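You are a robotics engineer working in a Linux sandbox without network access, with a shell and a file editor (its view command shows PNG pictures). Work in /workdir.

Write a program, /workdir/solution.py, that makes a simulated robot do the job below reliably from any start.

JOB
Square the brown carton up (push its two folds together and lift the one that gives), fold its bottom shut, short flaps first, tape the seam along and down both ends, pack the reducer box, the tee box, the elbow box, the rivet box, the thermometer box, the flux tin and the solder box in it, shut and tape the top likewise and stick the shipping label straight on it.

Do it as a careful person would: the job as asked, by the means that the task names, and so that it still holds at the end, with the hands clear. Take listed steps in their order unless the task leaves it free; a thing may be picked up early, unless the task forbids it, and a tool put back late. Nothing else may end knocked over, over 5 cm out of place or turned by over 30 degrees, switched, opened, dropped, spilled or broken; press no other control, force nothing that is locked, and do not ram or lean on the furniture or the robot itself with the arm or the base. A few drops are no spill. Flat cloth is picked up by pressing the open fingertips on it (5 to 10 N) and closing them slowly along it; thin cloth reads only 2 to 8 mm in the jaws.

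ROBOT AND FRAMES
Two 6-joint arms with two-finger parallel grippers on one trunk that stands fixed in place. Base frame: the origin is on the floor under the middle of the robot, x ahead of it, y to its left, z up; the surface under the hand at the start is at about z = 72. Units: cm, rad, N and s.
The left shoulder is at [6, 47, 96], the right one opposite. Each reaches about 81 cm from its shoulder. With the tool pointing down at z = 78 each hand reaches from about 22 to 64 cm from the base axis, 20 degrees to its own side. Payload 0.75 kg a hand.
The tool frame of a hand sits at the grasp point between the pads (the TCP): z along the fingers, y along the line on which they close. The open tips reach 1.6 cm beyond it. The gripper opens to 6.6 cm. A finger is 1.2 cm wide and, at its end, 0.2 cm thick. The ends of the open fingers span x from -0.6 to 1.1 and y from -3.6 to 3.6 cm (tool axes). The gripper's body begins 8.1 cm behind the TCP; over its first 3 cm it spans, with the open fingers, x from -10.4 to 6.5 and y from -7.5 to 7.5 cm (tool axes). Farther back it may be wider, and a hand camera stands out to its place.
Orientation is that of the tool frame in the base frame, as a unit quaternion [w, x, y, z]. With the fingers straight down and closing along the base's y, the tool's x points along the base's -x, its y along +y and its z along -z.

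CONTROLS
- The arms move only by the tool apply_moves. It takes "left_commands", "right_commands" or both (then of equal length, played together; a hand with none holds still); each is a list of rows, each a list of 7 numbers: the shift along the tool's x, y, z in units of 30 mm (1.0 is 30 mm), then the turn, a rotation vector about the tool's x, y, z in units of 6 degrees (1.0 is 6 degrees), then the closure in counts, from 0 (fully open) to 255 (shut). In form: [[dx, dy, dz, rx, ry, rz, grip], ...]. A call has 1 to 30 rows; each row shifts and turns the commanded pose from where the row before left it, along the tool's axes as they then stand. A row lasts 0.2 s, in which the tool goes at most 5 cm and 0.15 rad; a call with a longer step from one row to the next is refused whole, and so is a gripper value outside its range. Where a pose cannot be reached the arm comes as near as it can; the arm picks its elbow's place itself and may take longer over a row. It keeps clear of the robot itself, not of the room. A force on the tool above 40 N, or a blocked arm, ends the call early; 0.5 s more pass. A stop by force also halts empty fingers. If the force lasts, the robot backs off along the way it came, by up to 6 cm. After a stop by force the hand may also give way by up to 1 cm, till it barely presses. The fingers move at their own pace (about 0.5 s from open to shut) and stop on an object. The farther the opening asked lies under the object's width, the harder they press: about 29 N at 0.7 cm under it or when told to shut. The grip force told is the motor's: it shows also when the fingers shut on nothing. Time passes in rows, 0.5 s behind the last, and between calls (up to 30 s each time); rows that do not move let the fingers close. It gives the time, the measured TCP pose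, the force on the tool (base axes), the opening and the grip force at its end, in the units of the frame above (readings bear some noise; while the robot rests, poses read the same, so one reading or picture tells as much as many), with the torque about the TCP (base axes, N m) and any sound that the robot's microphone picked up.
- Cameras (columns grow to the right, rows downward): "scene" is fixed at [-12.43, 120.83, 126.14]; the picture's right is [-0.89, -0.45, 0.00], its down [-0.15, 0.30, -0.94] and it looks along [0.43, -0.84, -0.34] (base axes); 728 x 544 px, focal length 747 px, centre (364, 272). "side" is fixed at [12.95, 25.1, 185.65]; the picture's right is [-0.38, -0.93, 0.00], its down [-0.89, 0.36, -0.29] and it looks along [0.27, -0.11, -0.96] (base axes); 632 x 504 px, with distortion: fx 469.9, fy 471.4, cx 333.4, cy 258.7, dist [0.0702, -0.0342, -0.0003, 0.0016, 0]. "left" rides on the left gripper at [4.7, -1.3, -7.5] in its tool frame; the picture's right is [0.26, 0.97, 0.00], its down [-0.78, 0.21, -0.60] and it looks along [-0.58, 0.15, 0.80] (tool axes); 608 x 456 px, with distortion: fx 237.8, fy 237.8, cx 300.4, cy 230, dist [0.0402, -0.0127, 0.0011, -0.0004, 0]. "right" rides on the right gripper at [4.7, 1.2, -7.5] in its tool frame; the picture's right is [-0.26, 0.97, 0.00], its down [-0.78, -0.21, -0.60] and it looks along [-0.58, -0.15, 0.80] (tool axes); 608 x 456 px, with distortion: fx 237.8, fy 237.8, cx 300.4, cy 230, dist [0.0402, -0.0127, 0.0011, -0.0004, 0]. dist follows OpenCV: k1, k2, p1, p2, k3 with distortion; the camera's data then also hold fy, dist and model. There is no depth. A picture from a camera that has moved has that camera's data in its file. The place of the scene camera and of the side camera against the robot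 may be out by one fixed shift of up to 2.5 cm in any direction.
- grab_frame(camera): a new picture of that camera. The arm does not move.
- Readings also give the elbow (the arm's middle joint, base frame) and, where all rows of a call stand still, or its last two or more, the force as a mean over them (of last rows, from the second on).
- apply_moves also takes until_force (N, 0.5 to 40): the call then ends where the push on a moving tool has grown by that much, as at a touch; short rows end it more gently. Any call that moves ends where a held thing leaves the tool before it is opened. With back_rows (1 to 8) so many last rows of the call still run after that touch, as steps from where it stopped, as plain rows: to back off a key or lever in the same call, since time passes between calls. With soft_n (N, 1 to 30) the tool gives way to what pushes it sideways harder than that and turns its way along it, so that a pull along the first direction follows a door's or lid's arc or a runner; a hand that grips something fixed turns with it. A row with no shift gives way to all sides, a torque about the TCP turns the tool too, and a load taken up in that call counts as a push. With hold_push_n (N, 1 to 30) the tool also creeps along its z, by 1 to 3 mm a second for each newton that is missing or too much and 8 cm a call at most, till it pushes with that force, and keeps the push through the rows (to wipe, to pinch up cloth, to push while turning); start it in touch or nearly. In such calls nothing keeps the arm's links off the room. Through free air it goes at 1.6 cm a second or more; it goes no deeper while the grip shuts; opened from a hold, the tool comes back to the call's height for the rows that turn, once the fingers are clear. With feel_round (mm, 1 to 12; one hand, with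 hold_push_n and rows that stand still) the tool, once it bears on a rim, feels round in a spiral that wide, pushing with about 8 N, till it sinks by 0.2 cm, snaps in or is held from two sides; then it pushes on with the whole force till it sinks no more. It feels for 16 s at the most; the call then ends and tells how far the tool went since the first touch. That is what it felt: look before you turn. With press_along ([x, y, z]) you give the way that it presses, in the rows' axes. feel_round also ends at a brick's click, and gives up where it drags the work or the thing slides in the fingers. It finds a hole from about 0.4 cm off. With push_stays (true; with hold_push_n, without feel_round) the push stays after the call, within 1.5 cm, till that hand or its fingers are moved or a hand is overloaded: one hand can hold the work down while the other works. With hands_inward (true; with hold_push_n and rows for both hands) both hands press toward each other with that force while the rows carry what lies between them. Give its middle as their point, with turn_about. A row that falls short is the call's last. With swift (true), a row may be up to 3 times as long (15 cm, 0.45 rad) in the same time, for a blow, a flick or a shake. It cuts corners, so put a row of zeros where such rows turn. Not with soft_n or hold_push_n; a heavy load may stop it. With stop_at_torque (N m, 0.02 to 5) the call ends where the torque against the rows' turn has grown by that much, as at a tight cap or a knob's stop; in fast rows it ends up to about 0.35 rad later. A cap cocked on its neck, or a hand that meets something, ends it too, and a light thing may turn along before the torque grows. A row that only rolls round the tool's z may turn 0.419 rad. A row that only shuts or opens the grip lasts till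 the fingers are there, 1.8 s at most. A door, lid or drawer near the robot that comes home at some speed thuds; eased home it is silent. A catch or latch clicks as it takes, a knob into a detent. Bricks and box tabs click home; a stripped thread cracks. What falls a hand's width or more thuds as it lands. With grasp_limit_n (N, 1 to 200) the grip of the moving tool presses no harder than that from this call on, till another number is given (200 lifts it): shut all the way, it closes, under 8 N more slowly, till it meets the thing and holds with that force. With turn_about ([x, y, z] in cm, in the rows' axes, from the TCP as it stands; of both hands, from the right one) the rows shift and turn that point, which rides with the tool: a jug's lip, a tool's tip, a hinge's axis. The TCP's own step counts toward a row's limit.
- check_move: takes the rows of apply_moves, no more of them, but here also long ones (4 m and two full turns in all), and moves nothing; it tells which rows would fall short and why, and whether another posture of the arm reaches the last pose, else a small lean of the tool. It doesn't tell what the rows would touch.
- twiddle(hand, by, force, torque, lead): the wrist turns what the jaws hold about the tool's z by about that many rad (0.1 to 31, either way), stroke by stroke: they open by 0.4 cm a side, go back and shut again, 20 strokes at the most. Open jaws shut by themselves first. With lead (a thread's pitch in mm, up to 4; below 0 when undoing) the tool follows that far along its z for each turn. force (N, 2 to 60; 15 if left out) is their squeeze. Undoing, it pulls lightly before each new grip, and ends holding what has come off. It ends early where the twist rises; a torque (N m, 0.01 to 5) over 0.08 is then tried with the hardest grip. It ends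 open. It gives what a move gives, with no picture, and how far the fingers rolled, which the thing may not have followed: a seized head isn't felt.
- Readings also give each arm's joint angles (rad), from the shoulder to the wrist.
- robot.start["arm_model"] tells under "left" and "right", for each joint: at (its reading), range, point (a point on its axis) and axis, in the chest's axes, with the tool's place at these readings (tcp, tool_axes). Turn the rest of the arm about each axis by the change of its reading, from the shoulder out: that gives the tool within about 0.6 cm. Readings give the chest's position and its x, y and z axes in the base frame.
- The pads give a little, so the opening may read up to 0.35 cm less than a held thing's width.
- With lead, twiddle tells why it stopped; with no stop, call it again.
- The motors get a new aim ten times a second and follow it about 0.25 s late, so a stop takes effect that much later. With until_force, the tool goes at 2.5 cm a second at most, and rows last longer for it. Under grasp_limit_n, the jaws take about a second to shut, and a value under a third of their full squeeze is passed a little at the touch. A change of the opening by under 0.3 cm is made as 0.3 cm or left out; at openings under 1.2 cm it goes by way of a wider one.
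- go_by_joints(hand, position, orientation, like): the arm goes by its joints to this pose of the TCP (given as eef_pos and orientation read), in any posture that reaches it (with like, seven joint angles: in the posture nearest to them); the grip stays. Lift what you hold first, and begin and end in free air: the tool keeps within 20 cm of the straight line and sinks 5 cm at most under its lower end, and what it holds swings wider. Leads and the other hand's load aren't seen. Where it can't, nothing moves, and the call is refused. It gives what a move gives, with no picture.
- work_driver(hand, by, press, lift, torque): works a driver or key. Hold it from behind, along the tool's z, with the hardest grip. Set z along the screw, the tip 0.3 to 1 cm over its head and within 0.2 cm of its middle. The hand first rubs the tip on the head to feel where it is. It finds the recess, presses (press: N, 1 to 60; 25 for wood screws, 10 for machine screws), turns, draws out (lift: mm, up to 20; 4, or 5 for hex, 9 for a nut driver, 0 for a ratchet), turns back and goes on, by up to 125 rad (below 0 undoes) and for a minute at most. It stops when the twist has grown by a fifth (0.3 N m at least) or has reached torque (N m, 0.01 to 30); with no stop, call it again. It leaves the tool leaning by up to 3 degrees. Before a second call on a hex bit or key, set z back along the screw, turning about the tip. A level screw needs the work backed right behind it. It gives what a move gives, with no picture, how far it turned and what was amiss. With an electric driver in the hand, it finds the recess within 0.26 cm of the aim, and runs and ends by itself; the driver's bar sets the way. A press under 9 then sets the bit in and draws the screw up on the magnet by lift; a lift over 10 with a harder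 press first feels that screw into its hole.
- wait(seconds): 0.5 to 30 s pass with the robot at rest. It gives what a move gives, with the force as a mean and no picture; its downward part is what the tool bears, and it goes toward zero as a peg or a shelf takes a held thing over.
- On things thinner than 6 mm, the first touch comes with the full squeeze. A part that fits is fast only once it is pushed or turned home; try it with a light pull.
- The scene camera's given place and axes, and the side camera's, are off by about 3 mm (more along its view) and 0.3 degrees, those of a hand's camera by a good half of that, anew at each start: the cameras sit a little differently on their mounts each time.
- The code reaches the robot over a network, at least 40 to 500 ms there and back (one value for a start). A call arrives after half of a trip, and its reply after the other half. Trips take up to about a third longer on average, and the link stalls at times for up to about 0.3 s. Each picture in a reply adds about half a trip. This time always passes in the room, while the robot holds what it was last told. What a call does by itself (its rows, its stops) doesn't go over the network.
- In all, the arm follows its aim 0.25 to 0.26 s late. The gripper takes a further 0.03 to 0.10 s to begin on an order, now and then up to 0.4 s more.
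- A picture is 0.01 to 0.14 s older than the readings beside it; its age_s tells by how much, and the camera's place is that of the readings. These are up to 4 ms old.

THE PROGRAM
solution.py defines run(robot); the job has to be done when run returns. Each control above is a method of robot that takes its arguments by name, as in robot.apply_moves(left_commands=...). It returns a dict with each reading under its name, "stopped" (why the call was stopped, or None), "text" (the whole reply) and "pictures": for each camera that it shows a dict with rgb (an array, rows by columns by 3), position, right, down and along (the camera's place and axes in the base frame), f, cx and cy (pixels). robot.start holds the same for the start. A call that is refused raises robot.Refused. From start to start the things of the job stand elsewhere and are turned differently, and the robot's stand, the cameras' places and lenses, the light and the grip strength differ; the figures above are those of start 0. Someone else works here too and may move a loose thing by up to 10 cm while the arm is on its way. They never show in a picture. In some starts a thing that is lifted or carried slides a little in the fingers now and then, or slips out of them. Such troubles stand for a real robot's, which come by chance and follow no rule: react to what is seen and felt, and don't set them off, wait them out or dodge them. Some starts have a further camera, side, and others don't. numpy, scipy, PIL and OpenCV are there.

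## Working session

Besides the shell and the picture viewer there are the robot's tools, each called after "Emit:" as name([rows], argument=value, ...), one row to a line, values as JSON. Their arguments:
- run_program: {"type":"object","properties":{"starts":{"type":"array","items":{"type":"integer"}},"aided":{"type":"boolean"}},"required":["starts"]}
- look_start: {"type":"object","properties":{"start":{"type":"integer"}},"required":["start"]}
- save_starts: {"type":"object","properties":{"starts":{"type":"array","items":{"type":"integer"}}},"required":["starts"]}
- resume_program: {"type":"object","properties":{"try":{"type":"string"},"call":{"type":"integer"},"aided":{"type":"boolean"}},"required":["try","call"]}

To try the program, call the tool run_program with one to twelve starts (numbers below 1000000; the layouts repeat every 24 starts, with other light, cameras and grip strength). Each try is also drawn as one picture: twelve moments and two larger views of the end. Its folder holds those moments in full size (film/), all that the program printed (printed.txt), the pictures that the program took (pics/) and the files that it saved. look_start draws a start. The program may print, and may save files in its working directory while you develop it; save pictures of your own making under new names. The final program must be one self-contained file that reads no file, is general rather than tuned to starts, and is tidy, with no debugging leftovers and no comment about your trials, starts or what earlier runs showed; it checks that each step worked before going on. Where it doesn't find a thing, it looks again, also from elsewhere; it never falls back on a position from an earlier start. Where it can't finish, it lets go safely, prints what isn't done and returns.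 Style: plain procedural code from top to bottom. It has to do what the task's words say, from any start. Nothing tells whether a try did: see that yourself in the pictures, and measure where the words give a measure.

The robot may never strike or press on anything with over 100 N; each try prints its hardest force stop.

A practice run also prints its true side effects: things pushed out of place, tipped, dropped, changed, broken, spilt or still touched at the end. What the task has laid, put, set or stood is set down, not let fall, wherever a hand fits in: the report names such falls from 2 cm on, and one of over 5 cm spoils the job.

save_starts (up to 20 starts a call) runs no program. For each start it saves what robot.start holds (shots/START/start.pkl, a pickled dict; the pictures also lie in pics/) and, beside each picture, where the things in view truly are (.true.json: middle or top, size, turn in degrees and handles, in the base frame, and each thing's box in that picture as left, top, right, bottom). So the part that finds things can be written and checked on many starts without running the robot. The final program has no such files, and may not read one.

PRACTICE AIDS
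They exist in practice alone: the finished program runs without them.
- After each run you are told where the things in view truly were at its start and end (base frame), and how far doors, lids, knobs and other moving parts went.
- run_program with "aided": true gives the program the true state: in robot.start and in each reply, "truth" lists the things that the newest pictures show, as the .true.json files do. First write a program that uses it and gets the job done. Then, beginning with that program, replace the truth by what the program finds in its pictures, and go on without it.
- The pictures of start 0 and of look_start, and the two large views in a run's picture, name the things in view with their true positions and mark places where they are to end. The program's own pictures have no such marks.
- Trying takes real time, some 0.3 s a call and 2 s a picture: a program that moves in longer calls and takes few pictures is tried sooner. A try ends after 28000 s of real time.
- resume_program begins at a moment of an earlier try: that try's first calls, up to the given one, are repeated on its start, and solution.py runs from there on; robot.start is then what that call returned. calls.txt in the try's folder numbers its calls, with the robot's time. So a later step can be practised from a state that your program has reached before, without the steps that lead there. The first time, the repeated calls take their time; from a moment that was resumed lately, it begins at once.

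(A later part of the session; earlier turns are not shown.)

```bash
cd /workdir/runs; for s in 16 2 23; do echo "=== $s"; cut -c1-200 071_start$s/log.txt | sed -n '/CHECKPOINT 3/,/CHECKPOINT 4/p' | grep -v "stand_back\|park\|fold_short_flaps:15[23][62]" | head -60; done; echo; echo == 070_15; cut -c1-200 070_start15/log.txt | grep "fold_far_flap"
```

```text
=== 16
CHECKPOINT 3 fold the short bottom flaps and the far one call 93 cpu 36
[101] SEEN fold_short_flaps:1533 [38.4 -1.1 92 ] [52 0 0 0] 0.40 moved [-0.5 0.4 3.4] err [-0.1 0 0 ] z 85.6 left b=54 left wall=86
[102 230] fold_short_flaps:1535 r p[39 -17 98.2] d[0.1 -0.4 -0 ] a1 F[-5 -4 -0] o0.00 l p[36.6 9.8 95.8] d[0.1 0.1 -0.5] a1 F[6 -6 -0] o6.59
[103 232] fold_short_flaps:1541 l p[36.8 8.6 90.9] d[0.3 0.1 -0.1] a1 F[-4 6 2] o6.58
[104 237] fold_short_flaps:1543 r p[38.5 -8.5 89.5] d[-0.2 0.1 -0.3] a1 F[-2 2 4] o0.00
[105 240] fold_short_flaps:1545 r p[47.6 -8.5 102.2] d[0.3 0 -0.3] a0 F[-8 -6 -3] o4.99
[106] SEEN fold_short_flaps:1547 [38.5 -1.7 91 ] [90 64 0 0] 0.42 moved [0.1 -0.6 -1 ] err [-0 -0.1 -1 ] z 85.6 left b=91 left wall=88 right b=63
[107 244] fold_far_flap:1554 r p[47.1 -8.8 95.8] d[0.2 0.2 -0.4] a0 F[-8 -8 -2] o4.00
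[108 245] fold_far_flap:1556 r p[47.1 -8.9 95.7] d[0.2 0 -0.5] a0 F[9 7 1] o4.00
[109 246] fold_far_flap:1556 r p[46.9 -9.1 95.7] d[-0 -0.1 -0.4] a1 F[10 8 -1] o4.00
[110 248] fold_far_flap:1557 r p[46.7 -8.8 92.5] d[-0.1 0.1 0.5] a0 F[2 3 10] o2.62
[111 250] fold_far_flap:1558 r p[47.2 -8.9 92.5] d[-0.1 0.1 0.5] a1 F[-8 -7 4] o0.29
[112 253] fold_far_flap:1560 r p[45.6 -8.7 92.1] d[-0.6 0.3 0.5] a2 F[1 1 6] o0.32
[113 257] fold_far_flap:1563 l p[41.3 6.2 101.4] d[-0.1 -0.2 0.1] a0 F[-6 5 -3] o3.60
[114 260] fold_far_flap:1564 l p[41 6.5 95.7] d[0.3 0.1 0.2] a1 F[10 -5 4] o3.70
[115 262] fold_far_flap:1565 r p[45.3 -9 92.1] d[-0.5 0 0.2] a1 F[4 6 -2] o1.34
[116 266] fold_far_flap:1568 r p[42.1 -21.2 103 ] d[-0.3 -0.2 0.2] a1 F[1 -0 -4] o4.02
[117 267] fold_far_flap:1569 l p[39.5 6.4 92.3] d[0.2 0 0.2] a0 F[1 1 10] o3.66
[118 270] fold_far_flap:1570 l p[41.4 6.4 100.9] d[-0 -0 -0.4] a1 F[0 -0 -3] o3.60
[119 271] fold_far_flap:1571 l p[41.9 20.5 107.1] d[0.4 0.1 -0.2] a0 F[6 -4 2] o3.60
[120] SEEN fold_first_flaps:1581 [34.6 -3.3 94 ] [85 85 20 0] 0.65 moved [-3.9 -1.6 3 ] err [-0.1 0 -1 ] z 85.6 back b=19 left b=76 right b=88
TROUBLE fold the short bottom flaps and the far one the far flap does not stay over the short ones
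[122] truth (array([34.7, -3.3, 85.6]), 95.0) back b=19 left b=76 right b=88
[127] SEEN fold_first_flaps:1577 [34.6 -3.3 94 ] [90 88 20 0] 0.68 moved [0 0 0] err [-0.1 -0 -1 ] z 85.6 left wall=88 right b=88
[130] SEEN fold_short_flaps:1533 [34.6 -3.2 94.4] [90 88 20 0] 0.55 moved [0 0.1 0.4] err [-0.1 0.1 -0.6] z 85.6 back b=19 left b=76 left wall=88 right b=88
[131 293] fold_short_flaps:1535 r p[35.6 -18.8 98.4] d[-0.1 -0.1 0.2] a0 F[1 0 3] o0.00 l p[32.4 7.9 96.5] d[0.1 -0 0.2] a0 F[0 -0 2] o6.59
[132 295] fold_short_flaps:1541 l p[32.8 6.6 90.8] d[0.5 0.3 -0.2] a1 F[-4 5 2] o6.58
[133 299] fold_short_flaps:1543 r p[35.1 -9.7 92.1] d[0 0 0] a0 F[-6 -6 8] o0.00
[134 302] fold_short_flaps:1545 r p[43.7 -10.3 102.4] d[-0.1 0 -0.1] a0 F[-7 -5 -2] o4.98
[135] SEEN fold_short_flaps:1547 [35.1 -4.2 94 ] [90 90 20 0] 0.50 moved [0.5 -1 -0.4] err [-0.4 -0.1 -1 ] z 85.6 back b=20 left b=94 left wall=88 right b=91
[136 304] fold_far_flap:1554 r p[43.6 -10.9 96.1] d[-0.2 0.1 -0.1] a0 F[-8 -6 -2] o3.98
[137 305] fold_far_flap:1556 r p[43.8 -10.8 96 ] d[-0.1 0.2 -0.1] a1 F[-2 -2 1] o4.00
[138 307] fold_far_flap:1556 r p[43.8 -10.9 95.8] d[-0 0.1 -0.4] a0 F[8 7 1] o3.98
[139 308] fold_far_flap:1557 r p[43.9 -11 92.2] d[0 0 0.2] a0 F[1 2 12] o2.59
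[140 310] fold_far_flap:1558 r p[44.4 -11 92.5] d[0.2 -0 0.6] a1 F[-8 -6 7] o0.34
[141 313] fold_far_flap:1560 r p[43.2 -10.9 92.1] d[0.1 0.1 0.5] a1 F[-0 1 9] o0.30
[142 318] fold_far_flap:1563 l p[37.7 4 101.2] d[0.1 -0.1 -0.1] a0 F[-5 7 -2] o3.60
[143 321] fold_far_flap:1564 l p[37.6 4.2 95.8] d[0.8 0.1 0.2] a1 F[10 -4 7] o3.71
[144 322] fold_far_flap:1565 r p[42.8 -11.1 92.1] d[-0 0 0.2] a0 F[2 3 -2] o1.34
[145 326] fold_far_flap:1568 r p[40 -23.6 102.9] d[0 -0.2 0.1] a0 F[1 -1 -3] o3.98
[146 328] fold_far_flap:1569 l p[36 3.9 92.4] d[0.5 -0 0.4] a1 F[1 -1 16] o3.58
[147 330] fold_far_flap:1570 l p[37.7 4.1 100.9] d[0.1 -0.1 -0.4] a0 F[0 -2 -4] o3.60
[148 332] fold_far_flap:1571 l p[37.9 18 107.1] d[0.3 -0.2 -0.2] a0 F[5 -3 2] o3.60
[149] SEEN fold_first_flaps:1581 [34.7 -4.3 93.2] [85 85 42 0] 0.59 moved [-0.4 -0.2 -0.8] err [-0.3 -0.1 -0.8] z 85.6 back b=43 left b=84 left wall=88 right b=89
CHECKPOINT 4 fold the near bottom flap call 148 cpu 45
=== 2
CHECKPOINT 3 fold the short bottom flaps and the far one call 87 cpu 33
[95] SEEN fold_short_flaps:1533 [39.1 1.2 91.3] [58 0 0 0] 0.62 moved [0 0 0] err [0.5 -0.5 -0.7] z 85.6 left b=59 left wall=87
[96 200] fold_short_flaps:1535 r p[39.2 -14.3 98.1] d[-0.3 -0 -0.2] a0 F[1 1 2] o0.00 l p[37.5 12.2 96.2] d[0.1 0.1 -0.1] a0 F[-0 -0 3] o6.60
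[97 203] fold_short_flaps:1541 l p[37.5 11 90.7] d[0.1 0.2 -0.3] a1 F[-1 2 4] o6.60
[98 208] fold_short_flaps:1543 r p[39 -6.1 89.7] d[-0.3 0.1 -0.1] a1 F[0 4 5] o0.00
[99 210] fold_short_flaps:1545 r p[48.1 -6.6 102.4] d[0.1 -0.2 -0.1] a0 F[-8 -5 -2] o4.99
[100] SEEN fold_short_flaps:1547 [39.4 0.9 92.3] [90 60 0 0] 0.63 moved [0.2 -0.3 1 ] err [0.5 -0.4 -1.7] z 85.6 left b=90 left wall=88 right b=60
[101 213] fold_far_flap:1554 r p[48 -6.2 96.1] d[-0 -0.1 -0.1] a0 F[-9 -8 -4] o4.00
[102 214] fold_far_flap:1557 r p[48 -6 92.5] d[0 0.2 0.5] a1 F[5 4 15] o2.62
[103 216] fold_far_flap:1558 r p[48.4 -6 92.5] d[-0 0.2 0.5] a0 F[-8 -5 8] o0.29
[104 219] fold_far_flap:1560 r p[46.9 -6 91.7] d[-0.3 0.2 0.2] a1 F[0 1 7] o0.31
[105 224] fold_far_flap:1563 l p[42 9 101.3] d[-0.2 -0.1 -0.1] a0 F[-6 6 -2] o3.61
[106 226] fold_far_flap:1564 l p[41.5 9.1 95.4] d[0.1 -0 -0.2] a0 F[6 -2 4] o3.65
[107 228] fold_far_flap:1565 r p[46.4 -6 91.7] d[-0.4 0.2 -0.2] a1 F[3 2 -1] o1.34
[108 232] fold_far_flap:1568 r p[43.8 -18.4 102.8] d[0.1 0 -0 ] a0 F[-0 1 -4] o4.03
[109 233] fold_far_flap:1569 l p[40.4 9.1 92 ] d[0.3 0.1 -0 ] a1 F[2 -2 9] o3.65
[110 236] fold_far_flap:1570 l p[42.2 9 100.8] d[0 -0.2 -0.5] a0 F[1 -2 -3] o3.61
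[111 237] fold_far_flap:1571 l p[42.2 23.2 107.1] d[0 0 -0.2] a0 F[6 -3 2] o3.61
[112] SEEN fold_first_flaps:1581 [35.3 1.1 94.7] [85 85 36 0] 0.62 moved [-4.1 0.2 2.5] err [0.2 -0.3 -0.3] z 85.45 back b=18 left b=76 left wall=88 right b=88
CHECKPOINT 4 fold the near bottom flap call 111 cpu 37
=== 23
CHECKPOINT 3 fold the short bottom flaps and the far one call 83 cpu 34
[91] SEEN fold_short_flaps:1533 [39.2 1.4 91.4] [52 0 0 0] 0.58 moved [0 0 0] err [0.5 -0.6 -0.6] z 85.6 left b=53 left wall=86
[92 183] fold_short_flaps:1535 r p[39.4 -14.2 98.2] d[-0.2 -0.1 -0.1] a1 F[0 1 3] o0.00 l p[37.7 12.4 96.1] d[0.2 0.1 -0.2] a1 F[1 -1 2] o6.60
[93 185] fold_short_flaps:1541 l p[37.6 11.2 90.7] d[0.1 0.3 -0.3] a1 F[-4 6 2] o6.58
[94 190] fold_short_flaps:1543 r p[40 -5.5 92.2] d[0.6 0.6 2.4] a3 F[1 4 25] o0.00
[95 193] fold_short_flaps:1545 r p[48.1 -6.4 102.3] d[-0.1 -0.2 -0.2] a0 F[-10 -6 -4] o4.99
[96] SEEN fold_short_flaps:1547 [38.9 1.2 89.4] [90 46 0 0] 0.64 moved [-0.4 -0.2 -2 ] err [0.5 -0.3 -0.6] z 85.6 left b=96 left wall=88 right b=46
[97 195] fold_far_flap:1554 r p[47 -6.3 96.1] d[-0.1 0 -0 ] a0 F[-7 -6 -1] o3.98
[98 196] fold_far_flap:1557 r p[46.9 -6 92.5] d[-0.2 0.3 0.6] a1 F[3 3 17] o2.63
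[99 198] fold_far_flap:1558 r p[47.5 -6.2 92.5] d[0.1 0.2 0.6] a0 F[-8 -6 9] o0.29
[100 201] fold_far_flap:1560 r p[45.9 -5.9 92 ] d[-0.4 0.4 0.4] a1 F[-0 -0 10] o0.31
[101 205] fold_far_flap:1563 l p[42 9.2 101.2] d[-0.1 -0.1 -0.1] a0 F[-5 5 -3] o3.59
[102 208] fold_far_flap:1564 l p[41.6 9.4 95.7] d[0.4 0.1 0.2] a1 F[10 -4 7] o3.69
[103 209] fold_far_flap:1565 r p[45.6 -6 91.8] d[-0.4 0.3 -0.1] a1 F[2 3 -2] o1.33
[104 213] fold_far_flap:1568 r p[42.2 -18.2 102.8] d[0 0.1 -0 ] a0 F[1 -0 -4] o3.98
[105 215] fold_far_flap:1569 l p[41.1 9 94.1] d[1.2 -0.3 2 ] a4 F[4 -0 25] o3.61
[106 217] fold_far_flap:1570 l p[42.1 9.4 100.9] d[0.1 0.2 -0.5] a0 F[0 -1 -4] o3.59
[107 218] fold_far_flap:1571 l p[42.1 23.3 107.2] d[0.1 0 -0.1] a0 F[6 -3 2] o3.59
[108] SEEN fold_first_flaps:1581 [37.6 1.3 91.8] [85 85 58 0] 0.76 moved [-1.2 0.1 2.4] err [0.4 -0.2 -0.2] z 85.6 back b=32 left b=82 left wall=88 right b=89
CHECKPOINT 4 fold the near bottom flap call 107 cpu 36

== 070_15
[76 161] fold_far_flap:1471 r p[45.5 -8.8 96.2] d[-0.2 0.1 0 ] a1 F[-7 -6 -2] o4.00
[77 163] fold_far_flap:1473 r p[45.7 -8.9 96.1] d[0 0 -0.1] a0 F[-5 -3 -1] o4.00
[78 164] fold_far_flap:1474 r p[45.7 -8.9 92.3] d[0 0 0.3] a0 F[-2 -2 13] o2.62
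[79 166] fold_far_flap:1475 r p[46.3 -9 92.4] d[0.3 -0.1 0.4] a0 F[-8 -6 8] o0.30
[80 170] fold_far_flap:1477 r p[44.9 -8.8 91.8] d[-0 0.1 0.2] a1 F[-1 -2 10] o0.30
[82 174] fold_far_flap:1480 l p[40.6 6.5 101.2] d[-0.2 -0.2 -0.2] a0 F[-6 6 -3] o3.60
[83 177] fold_far_flap:1481 l p[40.4 6.8 95.9] d[0.4 0.1 0.3] a1 F[8 -3 7] o3.67
[84 179] fold_far_flap:1482 r p[44.5 -9 91.7] d[-0.1 -0.1 -0.2] a1 F[1 2 -2] o1.34
[85 183] fold_far_flap:1485 r p[40.7 -20.8 102.8] d[-0 0 -0.1] a0 F[1 1 -4] o4.01
[87 185] fold_far_flap:1487 l p[38.9 6.5 92.5] d[0.3 -0.3 0.5] a2 F[3 -2 16] o3.62
[288 600] fold_far_flap:1471 r p[44.5 -2 87.8] d[-0 -0 -0.2] a0 F[-8 -7 -1] o4.00
[289 602] fold_far_flap:1474 r p[44.5 -1.9 83.8] d[-0 0.1 -0 ] a0 F[5 3 13] o2.63
[290 604] fold_far_flap:1475 r p[44.8 -2 83.9] d[-0.1 -0 0.1] a1 F[-9 -7 7] o0.28
[291 607] fold_far_flap:1477 r p[43.9 -2 83.4] d[0.1 -0 -0 ] a2 F[-1 -2 10] o0.29
[293 612] fold_far_flap:1480 l p[39.3 13.5 93.2] d[-0.1 -0.1 0 ] a0 F[-4 3 -1] o3.59
[294 615] fold_far_flap:1481 l p[39.4 13.5 88.2] d[0.8 -0 0.8] a2 F[10 -3 9] o3.68
[295 617] fold_far_flap:1482 r p[43.8 -2 83.6] d[0.3 -0 -0.2] a1 F[4 6 -2] o1.42
[296 621] fold_far_flap:1485 r p[39.8 -13.9 94.6] d[0.1 0.1 -0.1] a1 F[1 1 -3] o4.01
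[298 623] fold_far_flap:1487 l p[37.3 13.3 84.1] d[-0 -0.2 0.2] a1 F[-1 1 14] o3.54
```

```bash
cd /workdir/dev; cat v.py | head -30; python3 v.py 3 420 071_start23 96:300,300,260 108:300,300,260 91:300,300,260; cd ../runs;  for s in 16 2 23; do echo "=== $s"; cut -c1-210 071_start$s/log.txt | sed -n '/CHECKPOINT 1/,/CHECKPOINT 2/p' | grep -v "stand_back\|park\|found\|THINGS\|drag_flat\|place_flat\|pin:" | head -60; done
```

```text
# v.py cols width run start n1 n2 ... (n or n:x,y,w): montage of the program's own pictures
import sys,glob,cv2,numpy as np
cols,w=int(sys.argv[1]),int(sys.argv[2]); out=[]; a=sys.argv[3:]; D=None
for t in a:
    if '_' in t and ':' not in t: r,s=t.split('_'); D=f'/workdir/runs/{r}_start{s}'; continue
    n,*c=t.split(':')
    f=(sorted(glob.glob(f'{D}/film/*'))[int(n[1:])] if n[0]=='f' else min(glob.glob(f'{D}/v/*.png'),key=lambda f:abs(int(f.split('/')[-1].split('_')[0])-int(n)))); im=cv2.imread(f)
    if c: x,y,k=map(int,c[0].split(',')); im=im[y:y+k*3//4,x:x+k]
    if f.endswith(('left.png','right.png')): im=im[::-1,::-1]
    im=cv2.resize(im,(w,w*3//4),interpolation=cv2.INTER_CUBIC if w>im.shape[1] else cv2.INTER_AREA); cv2.putText(im,D.split('/')[-1].replace('start','')+' '+f.split('/')[-1][:-4],(3,14),0,0.5,(255,0,255),1); out.append(im)
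while len(out)%cols: out.append(out[0]*0)
cv2.imwrite('/tmp/m.png',np.vstack([np.hstack(out[i:i+cols]) for i in range(0,len(out),cols)]))
=== 16
CHECKPOINT 1 square the carton up call 17 cpu 15
squaring [42.4 5.4 -87.3] [3 3.6 4.4] best [42 4.9 -90 ] 2.31
squaring [42.4 4.8 -89.7] [3 2.7 2.5] best [45 4.8 -90 ] 2.44
[28 60] square_up:1303 l p[40.9 26.8 79.1] d[0.1 -0.3 0.4] a1 F[-5 1 2] o0.00 r p[42.8 -14.1 79.9] d[0.1 0 0.4] a0 F[-4 -4 1] o6.59
[29 61] square_up:1304 l p[41 27 75.8] d[0.2 -0.1 0.1] a0 F[-3 1 3] o0.00 r p[42.8 -14.1 76.7] d[0.1 0 0.2] a1 F[1 0 2] o6.59
CLEAR square_up:1306 right tape board 0.2
[30 62] square_up:1306 l p[40.9 27.2 73.7] d[0.1 0.1 0 ] a0 F[-6 3 10] o0.00 r p[42.8 -13.9 74.7] d[0 0.3 0.2] a0 F[-3 -1 10] o6.56
[31 64] square_up:1307 l p[40.9 27.1 73.7] d[0.1 0.9 -0 ] a1 F[-9 8 15] o0.00 r p[42.7 -13.4 74.2] d[-0.1 -0.1 -0.3] a1 F[-4 -6 2] o6.59
felt {'left': -0.0008975302494320658, 'right': -0.2911919026093841}
CLEAR lift:1296 right tape board 0.2
[32 66] lift:1296 l p[40.7 26.3 73.8] d[-0.1 -0.2 0.1] a1 F[-3 12 1] o0.00 r p[42.4 -12.8 74.1] d[-0.4 0.8 -0.1] a1 F[1 -6 7] o6.59
overshoot (2, 12, 0) 1.0
CLEAR lift:1296 right tape board 0.2
[33 70] lift:1296 l p[41.1 25.6 73.8] d[0.3 0.3 0.1] a2 F[-4 20 1] o0.00 r p[41.5 -13.1 78.8] d[-1.3 0.3 -1.2] a3 F[0 -17 -4] o6.61
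overshoot (22, 18, 3) 0.1
[34 72] lift:1296 l p[41.9 23.6 73.7] d[1.1 2.5 -0.2] a3 F[-3 20 1] o0.00 r p[43 -14.1 85.4] d[0.2 -1.2 -1.2] a3 F[-1 -16 -1] o6.59
overshoot (50, 7, 4) -3.7
TROUBLE square the carton up the carton does not give
[36] truth (array([43.5, 2.9, 78.5]), 89.0) left wall=2
TUBE 2 [38 15.8 89.3] [0.8, 0.59, 0.54, 0.64] (array([38 , 6.6, 72.9]), 90.0) left wall=2
squaring [37.9 7.3 -90.7] [6.8 6.9 6.9] best [42 4.8 -90 ] 2.33
squaring [42.3 4.2 -91.1] [7.4 7.7 7.4] best [42 5.2 -90 ] 2.49
squaring [42 5.2 -89.5] [2.8 2.8 3.4] best [40 5.2 -86 ] 2.6
[58 132] square_up:1303 l p[37.4 27.6 78.7] d[-0.3 0.2 0 ] a1 F[1 -0 2] o0.00 r p[39.9 -13.7 79.8] d[-0.1 -0 0.3] a0 F[1 1 3] o6.58
[59 132] square_up:1304 l p[37.6 27.5 75.5] d[-0.1 0 -0.2] a0 F[-3 1 2] o0.00 r p[39.8 -13.7 76.6] d[-0.1 0 0.1] a0 F[0 1 2] o6.58
[60 134] square_up:1305 l p[38 27.3 75.6] d[0.3 -0.2 -0.1] a0 F[-1 -0 -5] o0.00
[61 135] square_up:1305 l p[37.9 27.5 75.5] d[0.1 -0 -0.2] a1 F[5 -1 -5] o0.00
CLEAR square_up:1306 left order board -0.0
CLEAR square_up:1306 right tape board 0.3
[62 136] square_up:1306 l p[38.1 27.3 74 ] d[0.4 -0.2 0.3] a1 F[-4 2 3] o0.00 r p[39.9 -13.4 74.3] d[-0.1 0.4 -0.2] a0 F[-4 -3 8] o6.54
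CLEAR square_up:1307 left order board 0.2
[63 138] square_up:1307 l p[38.2 26.7 74 ] d[0.4 0 0.3] a1 F[-4 3 2] o0.00 r p[39.9 -12.9 74.2] d[0 0 -0.3] a1 F[-5 -6 3] o6.56
felt {'left': 0.3, 'right': -0.3469077803310796}
[64 139] lift:1296 l p[37.6 26.6 74.1] d[-0.2 -0.3 0.1] a1 F[3 9 -3] o0.00 r p[39.9 -12.5 74.1] d[-0 0.6 -0 ] a1 F[4 -8 7] o6.59
overshoot (2, 12, 0) 0.9
[65 144] lift:1296 l p[38.3 25.8 74.3] d[0.5 0.1 0.3] a2 F[-4 19 1] o0.00 r p[39.2 -12.4 79.2] d[-0.7 0.6 -0.8] a2 F[-1 -16 -2] o6.61
overshoot (22, 18, 3) 0.5
[66 146] lift:1296 l p[38.6 22 74.4] d[0.8 0.5 0.2] a1 F[-4 11 1] o0.00 r p[39.8 -12.3 86.2] d[-0.1 0.2 -0.4] a1 F[-1 -8 1] o6.59
overshoot (50, 7, 4) -0.3
[67 150] lift:1296 l p[38.3 20.6 74.7] d[0.4 0.4 0.2] a1 F[-0 5 1] o0.00 r p[39.8 -2.7 91.3] d[0 0.4 0.7] a1 F[-5 -10 19] o6.56
overshoot (90, 3, 12) 0.0
[68 152] square_up:1316 l p[37.8 22.3 84.6] d[-0.1 0 0 ] a0 F[5 -2 -4] o0.00
[69] SEEN square_up:1317 [42.5 6.7 92.9] [0 0 0 0] 0.79 moved [0.5 -0.2 2.4] err [-0.1 -0.6 -0.1] z 80.85 left wall=88
[76 172] lock_square:1373 l p[42 16.9 102.7] d[0 0.1 -0.5] a1 F[1 -1 -3] o4.00
[77 176] lock_square:1373 l p[31.3 33 88.3] d[-0.1 -0 -0.2] a1 F[2 1 1] o4.00
[78 178] lock_square:1373 l p[31 23.1 82.3] d[-0.5 0.1 -0.2] a1 F[-2 1 3] o0.00
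[79] SEEN lock_square:1374 [42.5 7.3 92.7] [0 0 0 0] 0.81 moved [0 0.6 -0.2] err [-0 -0.3 -0.3] z 80.85 left wall=90
[80 183] lock_square:1377 l p[37.8 14.9 81.9] d[-0.6 -0.1 -0.5] a1 F[-13 3 6] o0.00
[81] SEEN lock_square:1378 [42.5 7.3 92.3] [100 0 0 0] 0.75 moved [0 0 -0.4] err [-0.1 -0.4 -0.7] z 80.85 left b=106 left wall=90
lock angle 104
[82 187] lock_square:1384 l p[31.8 25.8 82.3] d[-0.1 0 -0.1] a0 F[-2 -0 2] o0.00
TUBE 88 [42.6 6.9 92.3] [0.45, 0.43, 0.44, 0.75] (array([42.6, 7.1, 80.9]), 93.0) left b=54 left wall=86
CHECKPOINT 2 stand it on its top call 83 cpu 34
=== 2
CHECKPOINT 1 square the carton up call 17 cpu 15
squaring [49.6 7.5 -94.8] [11.5 12.5 13 ] best [40 7.5 -90 ] 1.07
squaring [40.9 7.4 -89.8] [1.6 6.8 7.6] best [40 7.4 -90 ] 1.1
[28 58] square_up:1303 l p[37.1 29.7 79 ] d[0.2 -0 0.3] a1 F[-3 1 2] o0.00 r p[38.7 -11.5 79.9] d[-0 0 0.4] a1 F[-3 -4 2] o6.60
[29 59] square_up:1304 l p[37.1 29.8 75.9] d[0.3 0.1 0.2] a0 F[-2 1 4] o0.00 r p[38.8 -11.6 76.7] d[0.1 -0.1 0.2] a0 F[0 1 3] o6.60
[30 60] square_up:1305 l p[36.8 29.8 75.5] d[-0.1 0.1 -0.2] a0 F[2 -0 1] o0.00 r p[38.7 -11.4 76.5] d[-0 0.2 -0 ] a0 F[-3 -4 3] o6.60
CLEAR square_up:1306 left reducer box 0.2
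[31 62] square_up:1306 l p[36.8 29.7 73.6] d[-0 0 -0.1] a0 F[-3 1 3] o0.00 r p[38.8 -11 74.6] d[0.1 0.5 0.1] a1 F[1 1 2] o6.60
CLEAR square_up:1307 left reducer box 0.2
[32 63] square_up:1307 l p[36.9 29.1 73.6] d[0.1 0.2 -0.1] a0 F[-4 4 7] o0.00 r p[38.7 -10.8 74.3] d[-0.1 -0.1 -0.2] a0 F[-4 -5 2] o6.60
felt {'left': -0.13176891666383028, 'right': -0.21896456471301917}
CLEAR lift:1296 left reducer box 0.1
[33 65] lift:1296 l p[37.2 29.1 73.6] d[0.3 -0 -0 ] a1 F[-1 13 6] o0.00 r p[38.6 -10.9 74.2] d[-0.1 0 -0.1] a1 F[1 -9 8] o6.60
overshoot (2, 12, 0) 0.1
CLEAR lift:1296 left reducer box 0.1
[34 69] lift:1296 l p[37.4 28.7 73.6] d[0.6 0.7 -0 ] a3 F[-6 24 9] o0.00 r p[37 -11.1 75.8] d[-1.7 -0.3 -4.2] a5 F[17 3 -22] o6.60
overshoot (22, 18, 3) -1.0
CLEAR lift:1296 left reducer box -0.1
[35 70] lift:1296 l p[37.5 28.5 73.6] d[0.7 4.7 -0.2] a7 F[2 0 -2] o0.00 r p[36.9 -11.2 76.2] d[-1.9 -0.9 -10.5] a6 F[2 2 -1] o6.60 STOP row 4 (right hand): the arm was blocked (hand on something outside); the 
TROUBLE square the carton up stopped in row 4 (right hand): the arm was blocked (hand on something outside); the commanded pose is now the measured one clock: 70.5 left_eef_pos: [36.55, 28.28, 73.58] left_orien
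[37] truth (array([40 , 7.1, 73.5]), 87.0) left wall=2
TUBE 2 [39.9 15.1 89.2] [0.65, 0.63, 0.47, 0.42] (array([39.5, 6.9, 72.9]), 89.0) left wall=2
squaring [39.8 6.6 -90.8] [4 4.1 9.6] best [39 7.6 -90 ] 1.08
squaring [39.4 7.4 -89.8] [1.2 1.3 7 ] best [40 7.4 -90 ] 1.16
[52 107] square_up:1303 l p[35.5 29.5 78.9] d[0.2 -0.1 0.2] a0 F[-4 2 3] o0.00 r p[37.3 -11.5 79.8] d[0.1 0.1 0.3] a1 F[-0 1 2] o6.60
[53 108] square_up:1304 l p[35.5 29.5 75.7] d[0.1 -0.1 -0 ] a0 F[-3 1 2] o0.00 r p[37.3 -11.6 76.5] d[0 0 0] a0 F[0 1 3] o6.60
[54 109] square_up:1305 l p[35.1 29.6 75.5] d[-0.3 -0 -0.2] a0 F[5 -1 -4] o0.00
[55 110] square_up:1305 l p[35.3 29.5 75.6] d[-0 -0.1 -0.1] a0 F[0 0 -4] o0.00
CLEAR square_up:1306 left reducer box 0.2
[56 112] square_up:1306 l p[35.6 29.6 73.8] d[0.2 -0 0.1] a1 F[-3 1 4] o0.00 r p[37.2 -11.7 74.2] d[0 -0.1 -0.3] a1 F[-2 -4 2] o6.60
CLEAR square_up:1307 left reducer box 0.2
[57 113] square_up:1307 l p[35.7 29.1 73.8] d[0.4 0.3 0.1] a1 F[-4 4 4] o0.00 r p[37.3 -10.9 74.3] d[0.1 -0.1 -0.2] a1 F[-4 -6 3] o6.60
felt {'left': 0.12212879668746268, 'right': -0.22402976788301032}
CLEAR lift:1296 left reducer box 0.2
[58 115] lift:1296 l p[35.5 29.1 73.8] d[0.1 0.1 -0.1] a1 F[2 12 -5] o0.00 r p[37.3 -10.9 74.2] d[0.1 0.1 -0 ] a0 F[2 -10 4] o6.60
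overshoot (2, 12, 0) 0.0
[59 119] lift:1296 l p[36.1 28.4 74 ] d[0.7 0.5 0.1] a2 F[-3 22 1] o0.00 r p[36.6 -10.8 79.4] d[-0.6 0.1 -0.6] a3 F[-2 -18 -1] o6.60
overshoot (22, 18, 3) -0.4
CLEAR lift:1296 left reducer box 0.1
[60 122] lift:1296 l p[36.2 24.4 74.2] d[0.9 0.7 0.2] a2 F[-3 13 3] o0.00 r p[37 -10.4 86.7] d[-0.2 0 -0 ] a1 F[-1 -8 2] o6.60
overshoot (50, 7, 4) -0.7
[61 125] lift:1296 l p[35.8 22.9 74.4] d[0.4 0.5 0 ] a1 F[2 6 1] o0.00 r p[37.4 -0.9 91.4] d[0.2 0.1 0.7] a1 F[-1 -7 17] o6.58
overshoot (90, 3, 12) -0.4
[62 128] square_up:1316 l p[35.3 24.5 84.3] d[-0.1 0.1 -0 ] a0 F[3 -2 -4] o0.00
[63] SEEN square_up:1317 [39.3 9.1 91.2] [0 0 0 0] 0.67 moved [-0.1 0.1 1 ] err [0.4 -0.6 0.2] z 80.95 left wall=89
[70 147] lock_square:1373 l p[39.1 19.3 102.9] d[0.1 0.1 -0.3] a0 F[1 0 -3] o4.00
[71 151] lock_square:1373 l p[28.9 35.8 88.2] d[0.2 0 -0.3] a0 F[-1 -1 2] o4.00
[72 152] lock_square:1373 l p[28.8 25.7 82.2] d[0 -0 -0.2] a1 F[-2 -0 3] o0.00
[73] SEEN lock_square:1374 [39.2 10.2 90.6] [0 0 0 0] 0.67 moved [-0.1 1.1 -0.6] err [0.3 -0.2 -0.4] z 80.85 left wall=93
[74 157] lock_square:1377 l p[34.9 18 81.7] d[-0.5 0 -0.7] a1 F[-11 3 -0] o0.00
[75] SEEN lock_square:1378 [39.4 10 90.2] [100 0 0 0] 0.65 moved [0.2 -0.2 -0.4] err [0.3 -0.3 0.2] z 80.85 left b=106 left wall=92
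lock angle 103
[76 161] lock_square:1384 l p[29.6 28.9 82.3] d[0.1 0.1 -0.1] a0 F[-3 -0 3] o0.00
TUBE 88 [39.5 9.2 90.2] [0.45, 0.3, 0.35, 0.64] (array([39.2, 9.6, 80.9]), 90.0) left b=59 left wall=86
CHECKPOINT 2 stand it on its top call 77 cpu 32
=== 23
CHECKPOINT 1 square the carton up call 17 cpu 15
squaring [36.1 9.4 -87.4] [3.1 3.1 3.1] best [39 10.4 -86 ] 1.3
squaring [39 9.7 -85.4] [1.7 2.1 3.1] best [39 10.7 -86 ] 1.32
[28 55] square_up:1303 l p[33.3 31.7 79 ] d[-0 0.1 0.2] a1 F[1 -0 3] o0.00 r p[38.3 -9.3 79.7] d[-0 0.1 0.2] a0 F[0 1 2] o6.55
[29 56] square_up:1304 l p[33.1 31.7 75.7] d[-0.2 0.1 -0 ] a0 F[-4 1 3] o0.00 r p[38.3 -9.2 76.7] d[-0 0.2 0.2] a0 F[1 -0 2] o6.55
[30 57] square_up:1305 l p[33.6 31.4 75.8] d[0.3 -0.2 0.1] a0 F[-4 1 2] o0.00 r p[38.2 -9.2 76.5] d[-0.1 0.1 -0 ] a0 F[1 2 3] o6.55
[31 58] square_up:1305 l p[33.2 31.5 75.7] d[-0.1 -0.1 -0 ] a0 F[1 -1 0] o0.00
[32 59] square_up:1306 l p[33.6 31.7 73.8] d[0.3 0.1 0.1] a0 F[-6 3 8] o0.00 r p[38.3 -9.3 74.5] d[-0 0.1 -0 ] a0 F[-3 -4 3] o6.55
[33 61] square_up:1307 l p[33.7 31.7 73.8] d[0.3 0.9 0.1] a2 F[-13 11 22] o0.00 r p[38.3 -8.8 74.5] d[0.1 -0.2 -0 ] a1 F[-4 -7 3] o6.58
felt {'left': 0.06146695934874913, 'right': -0.04655414526320101}
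[34 62] lift:1296 l p[33.5 31.2 73.8] d[0.2 0.3 -0 ] a1 F[-1 13 1] o0.00 r p[37.8 -8.4 74.3] d[-0.5 0.4 -0.2] a1 F[4 -6 0] o6.60
overshoot (2, 12, 0) 0.2
[35 66] lift:1296 l p[34.1 30.4 73.8] d[0.7 0.5 -0 ] a2 F[-4 21 1] o0.00 r p[37.1 -8.4 79.6] d[-1.1 0.2 -0.6] a3 F[-0 -17 -2] o6.60
overshoot (22, 18, 3) -0.2
[36 68] lift:1296 l p[34.6 30.1 73.8] d[0.8 4.4 -0.2] a8 F[0 2 -0] o0.00 r p[37.6 -8.1 83 ] d[-0.6 0 -3.9] a1 F[0 -1 3] o6.58 STOP row 7 (left hand): the force on the tool passed its limit at 40 N (the readings
TROUBLE square the carton up stopped in row 7 (left hand): the force on the tool passed its limit at 40 N (the readings are from after the stop); the commanded pose is now the measured one clock: 68.2 left_eef_
[38] truth (array([39.9, 9.4, 76.9]), 89.0) left wall=22
TUBE 2 [38.4 17.7 91 ] [0.7, 0.69, 0.42, 0.57] (array([38.2, 9.6, 72.9]), 90.0) left wall=2
squaring [38.5 9.2 -89 ] [1.5 2 2.3] best [39 10.7 -86 ] 1.32
squaring [38.6 9.7 -88.7] [1.5 2.1 3.7] best [39 10.7 -86 ] 1.31
[49 94] square_up:1303 l p[34.1 31.7 78.8] d[-0 -0.1 0.1] a1 F[1 -0 2] o0.00 r p[36.7 -9 79.6] d[-0.1 0.3 0.1] a0 F[-3 -4 1] o6.55
[50 95] square_up:1304 l p[34 31.9 75.6] d[-0.2 0 -0.1] a1 F[-3 1 3] o0.00 r p[36.6 -9.1 76.6] d[-0.2 0.2 0 ] a0 F[1 1 2] o6.55
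[51 96] square_up:1305 r p[36.7 -9.4 76.4] d[-0.1 -0 -0.1] a0 F[-0 -1 2] o6.55
[52 98] square_up:1306 l p[34.5 31.7 73.7] d[0.3 -0.1 0 ] a0 F[-4 2 5] o0.00 r p[36.9 -9.5 74.3] d[0.1 -0.1 -0.2] a1 F[-4 -5 3] o6.55
[53 99] square_up:1307 l p[34.5 31.7 73.7] d[0.4 0.6 0 ] a1 F[-8 10 15] o0.00 r p[37 -8.5 74.4] d[0.2 0 -0.2] a1 F[-4 -6 2] o6.58
felt {'left': 0.034193052984704764, 'right': -0.15562718886735638}
[54 100] lift:1296 l p[34.6 31.4 73.8] d[0.4 0.1 0.1] a1 F[2 12 0] o0.00 r p[36.8 -8.4 74.3] d[0 0.3 -0 ] a0 F[3 -7 5] o6.60
overshoot (2, 12, 0) 0.2
[55 104] lift:1296 l p[35 30.5 73.8] d[0.8 0.4 0.1] a2 F[-4 21 1] o0.00 r p[36.2 -8.5 79.6] d[-0.5 0.1 -0.5] a2 F[-1 -19 -1] o6.60
overshoot (22, 18, 3) -0.2
[56 107] lift:1296 l p[34.9 26.5 74 ] d[0.6 0.6 0.1] a1 F[-4 13 3] o0.00 r p[36.6 -8.2 86.8] d[-0.2 -0.1 -0 ] a1 F[0 -9 2] o6.60
overshoot (50, 7, 4) -0.7
[57 111] lift:1296 l p[34.8 25.1 74.2] d[0.5 0.5 -0.1] a1 F[0 5 2] o0.00 r p[37.1 1 91.5] d[0.5 -0.2 0.8] a1 F[-2 -8 16] o6.55
overshoot (90, 3, 12) -0.7
[58 113] square_up:1316 l p[34.3 26.6 84.1] d[0 0 -0.2] a0 F[4 -2 -4] o0.00
[59] SEEN square_up:1317 [38.7 11.1 91.1] [0 0 0 0] 0.66 moved [0.1 -0.2 -0.2] err [0.2 -0.5 0.1] z 80.9 left wall=88
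[66 132] lock_square:1373 l p[38.6 21.5 103 ] d[0.1 0.2 -0.2] a0 F[0 -0 -3] o4.00
[67 136] lock_square:1373 l p[28.5 38 88.3] d[0.3 0.2 -0.1] a1 F[1 1 1] o4.00
[68 137] lock_square:1373 l p[28.3 28.3 82.3] d[0.1 0.5 -0.1] a0 F[-2 0 3] o0.00
[69] SEEN lock_square:1374 [38.7 12.1 91.1] [0 0 0 0] 0.83 moved [0 1 0] err [0.2 -0 0.1] z 80.85 left wall=91
[70 142] lock_square:1377 l p[34.3 19.8 82 ] d[-0.6 -0.1 -0.4] a1 F[-10 3 -2] o0.00
[71] SEEN lock_square:1378 [38.8 12 90.5] [100 0 0 0] 0.79 moved [0.1 -0.1 -0.6] err [0.1 -0.1 0.5] z 80.85 left b=106 left wall=91
lock angle 102
[72 145] lock_square:1384 l p[28.8 30.7 82.4] d[-0 -0.1 -0 ] a0 F[-3 -1 2] o0.00
TUBE 88 [38.9 11.4 90.1] [0.51, 0.51, 0.46, 0.68] (array([38.8, 11.6, 80.9]), 90.0) left b=53 left wall=86
CHECKPOINT 2 stand it on its top call 73 cpu 33Traceback (most recent call last):
  File "/workdir/dev/v.py", line 7, in <module>
    f=(sorted(glob.glob(f'{D}/film/*'))[int(n[1:])] if n[0]=='f' else min(glob.glob(f'{D}/v/*.png'),key=lambda f:abs(int(f.split('/')[-1].split('_')[0])-int(n)))); im=cv2.imread(f)
                                                                      ~~~^^^^^^^^^^^^^^^^^^^^^^^^^^^^^^^^^^^^^^^^^^^^^^^^^^^^^^^^^^^^^^^^^^^^^^^^^^^^^^^^^^^^^^^^
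ValueError: min() iterable argument is empty
```

View /tmp/m.png

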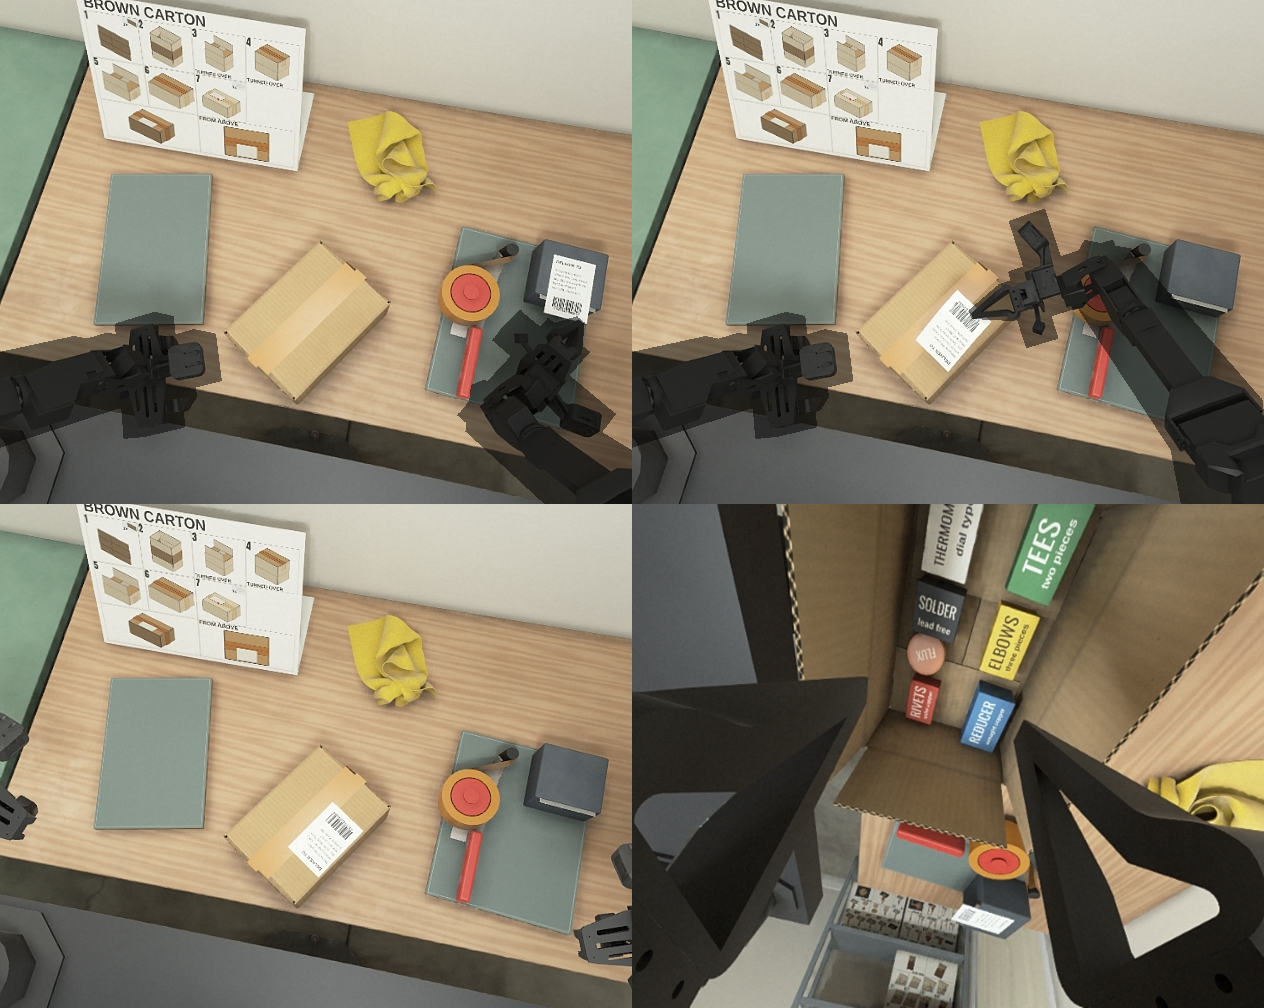

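```bash
cd /workdir/dev; python3 v.py 3 500 071_2 36:230,170,330 37 071_23 96:200,200,260 108:200,200,260 071_16 35:230,170,330 36; grep -n "34\.\|^34\|^35\|^33" ../runs/071_start2/calls.txt | head -5 | cut -c1-300
```

```text
33:33 65.0 s apply_moves
34:34 69.0 s apply_moves
35:35 70.5 s apply_moves
165:165 334.6 s apply_moves
```

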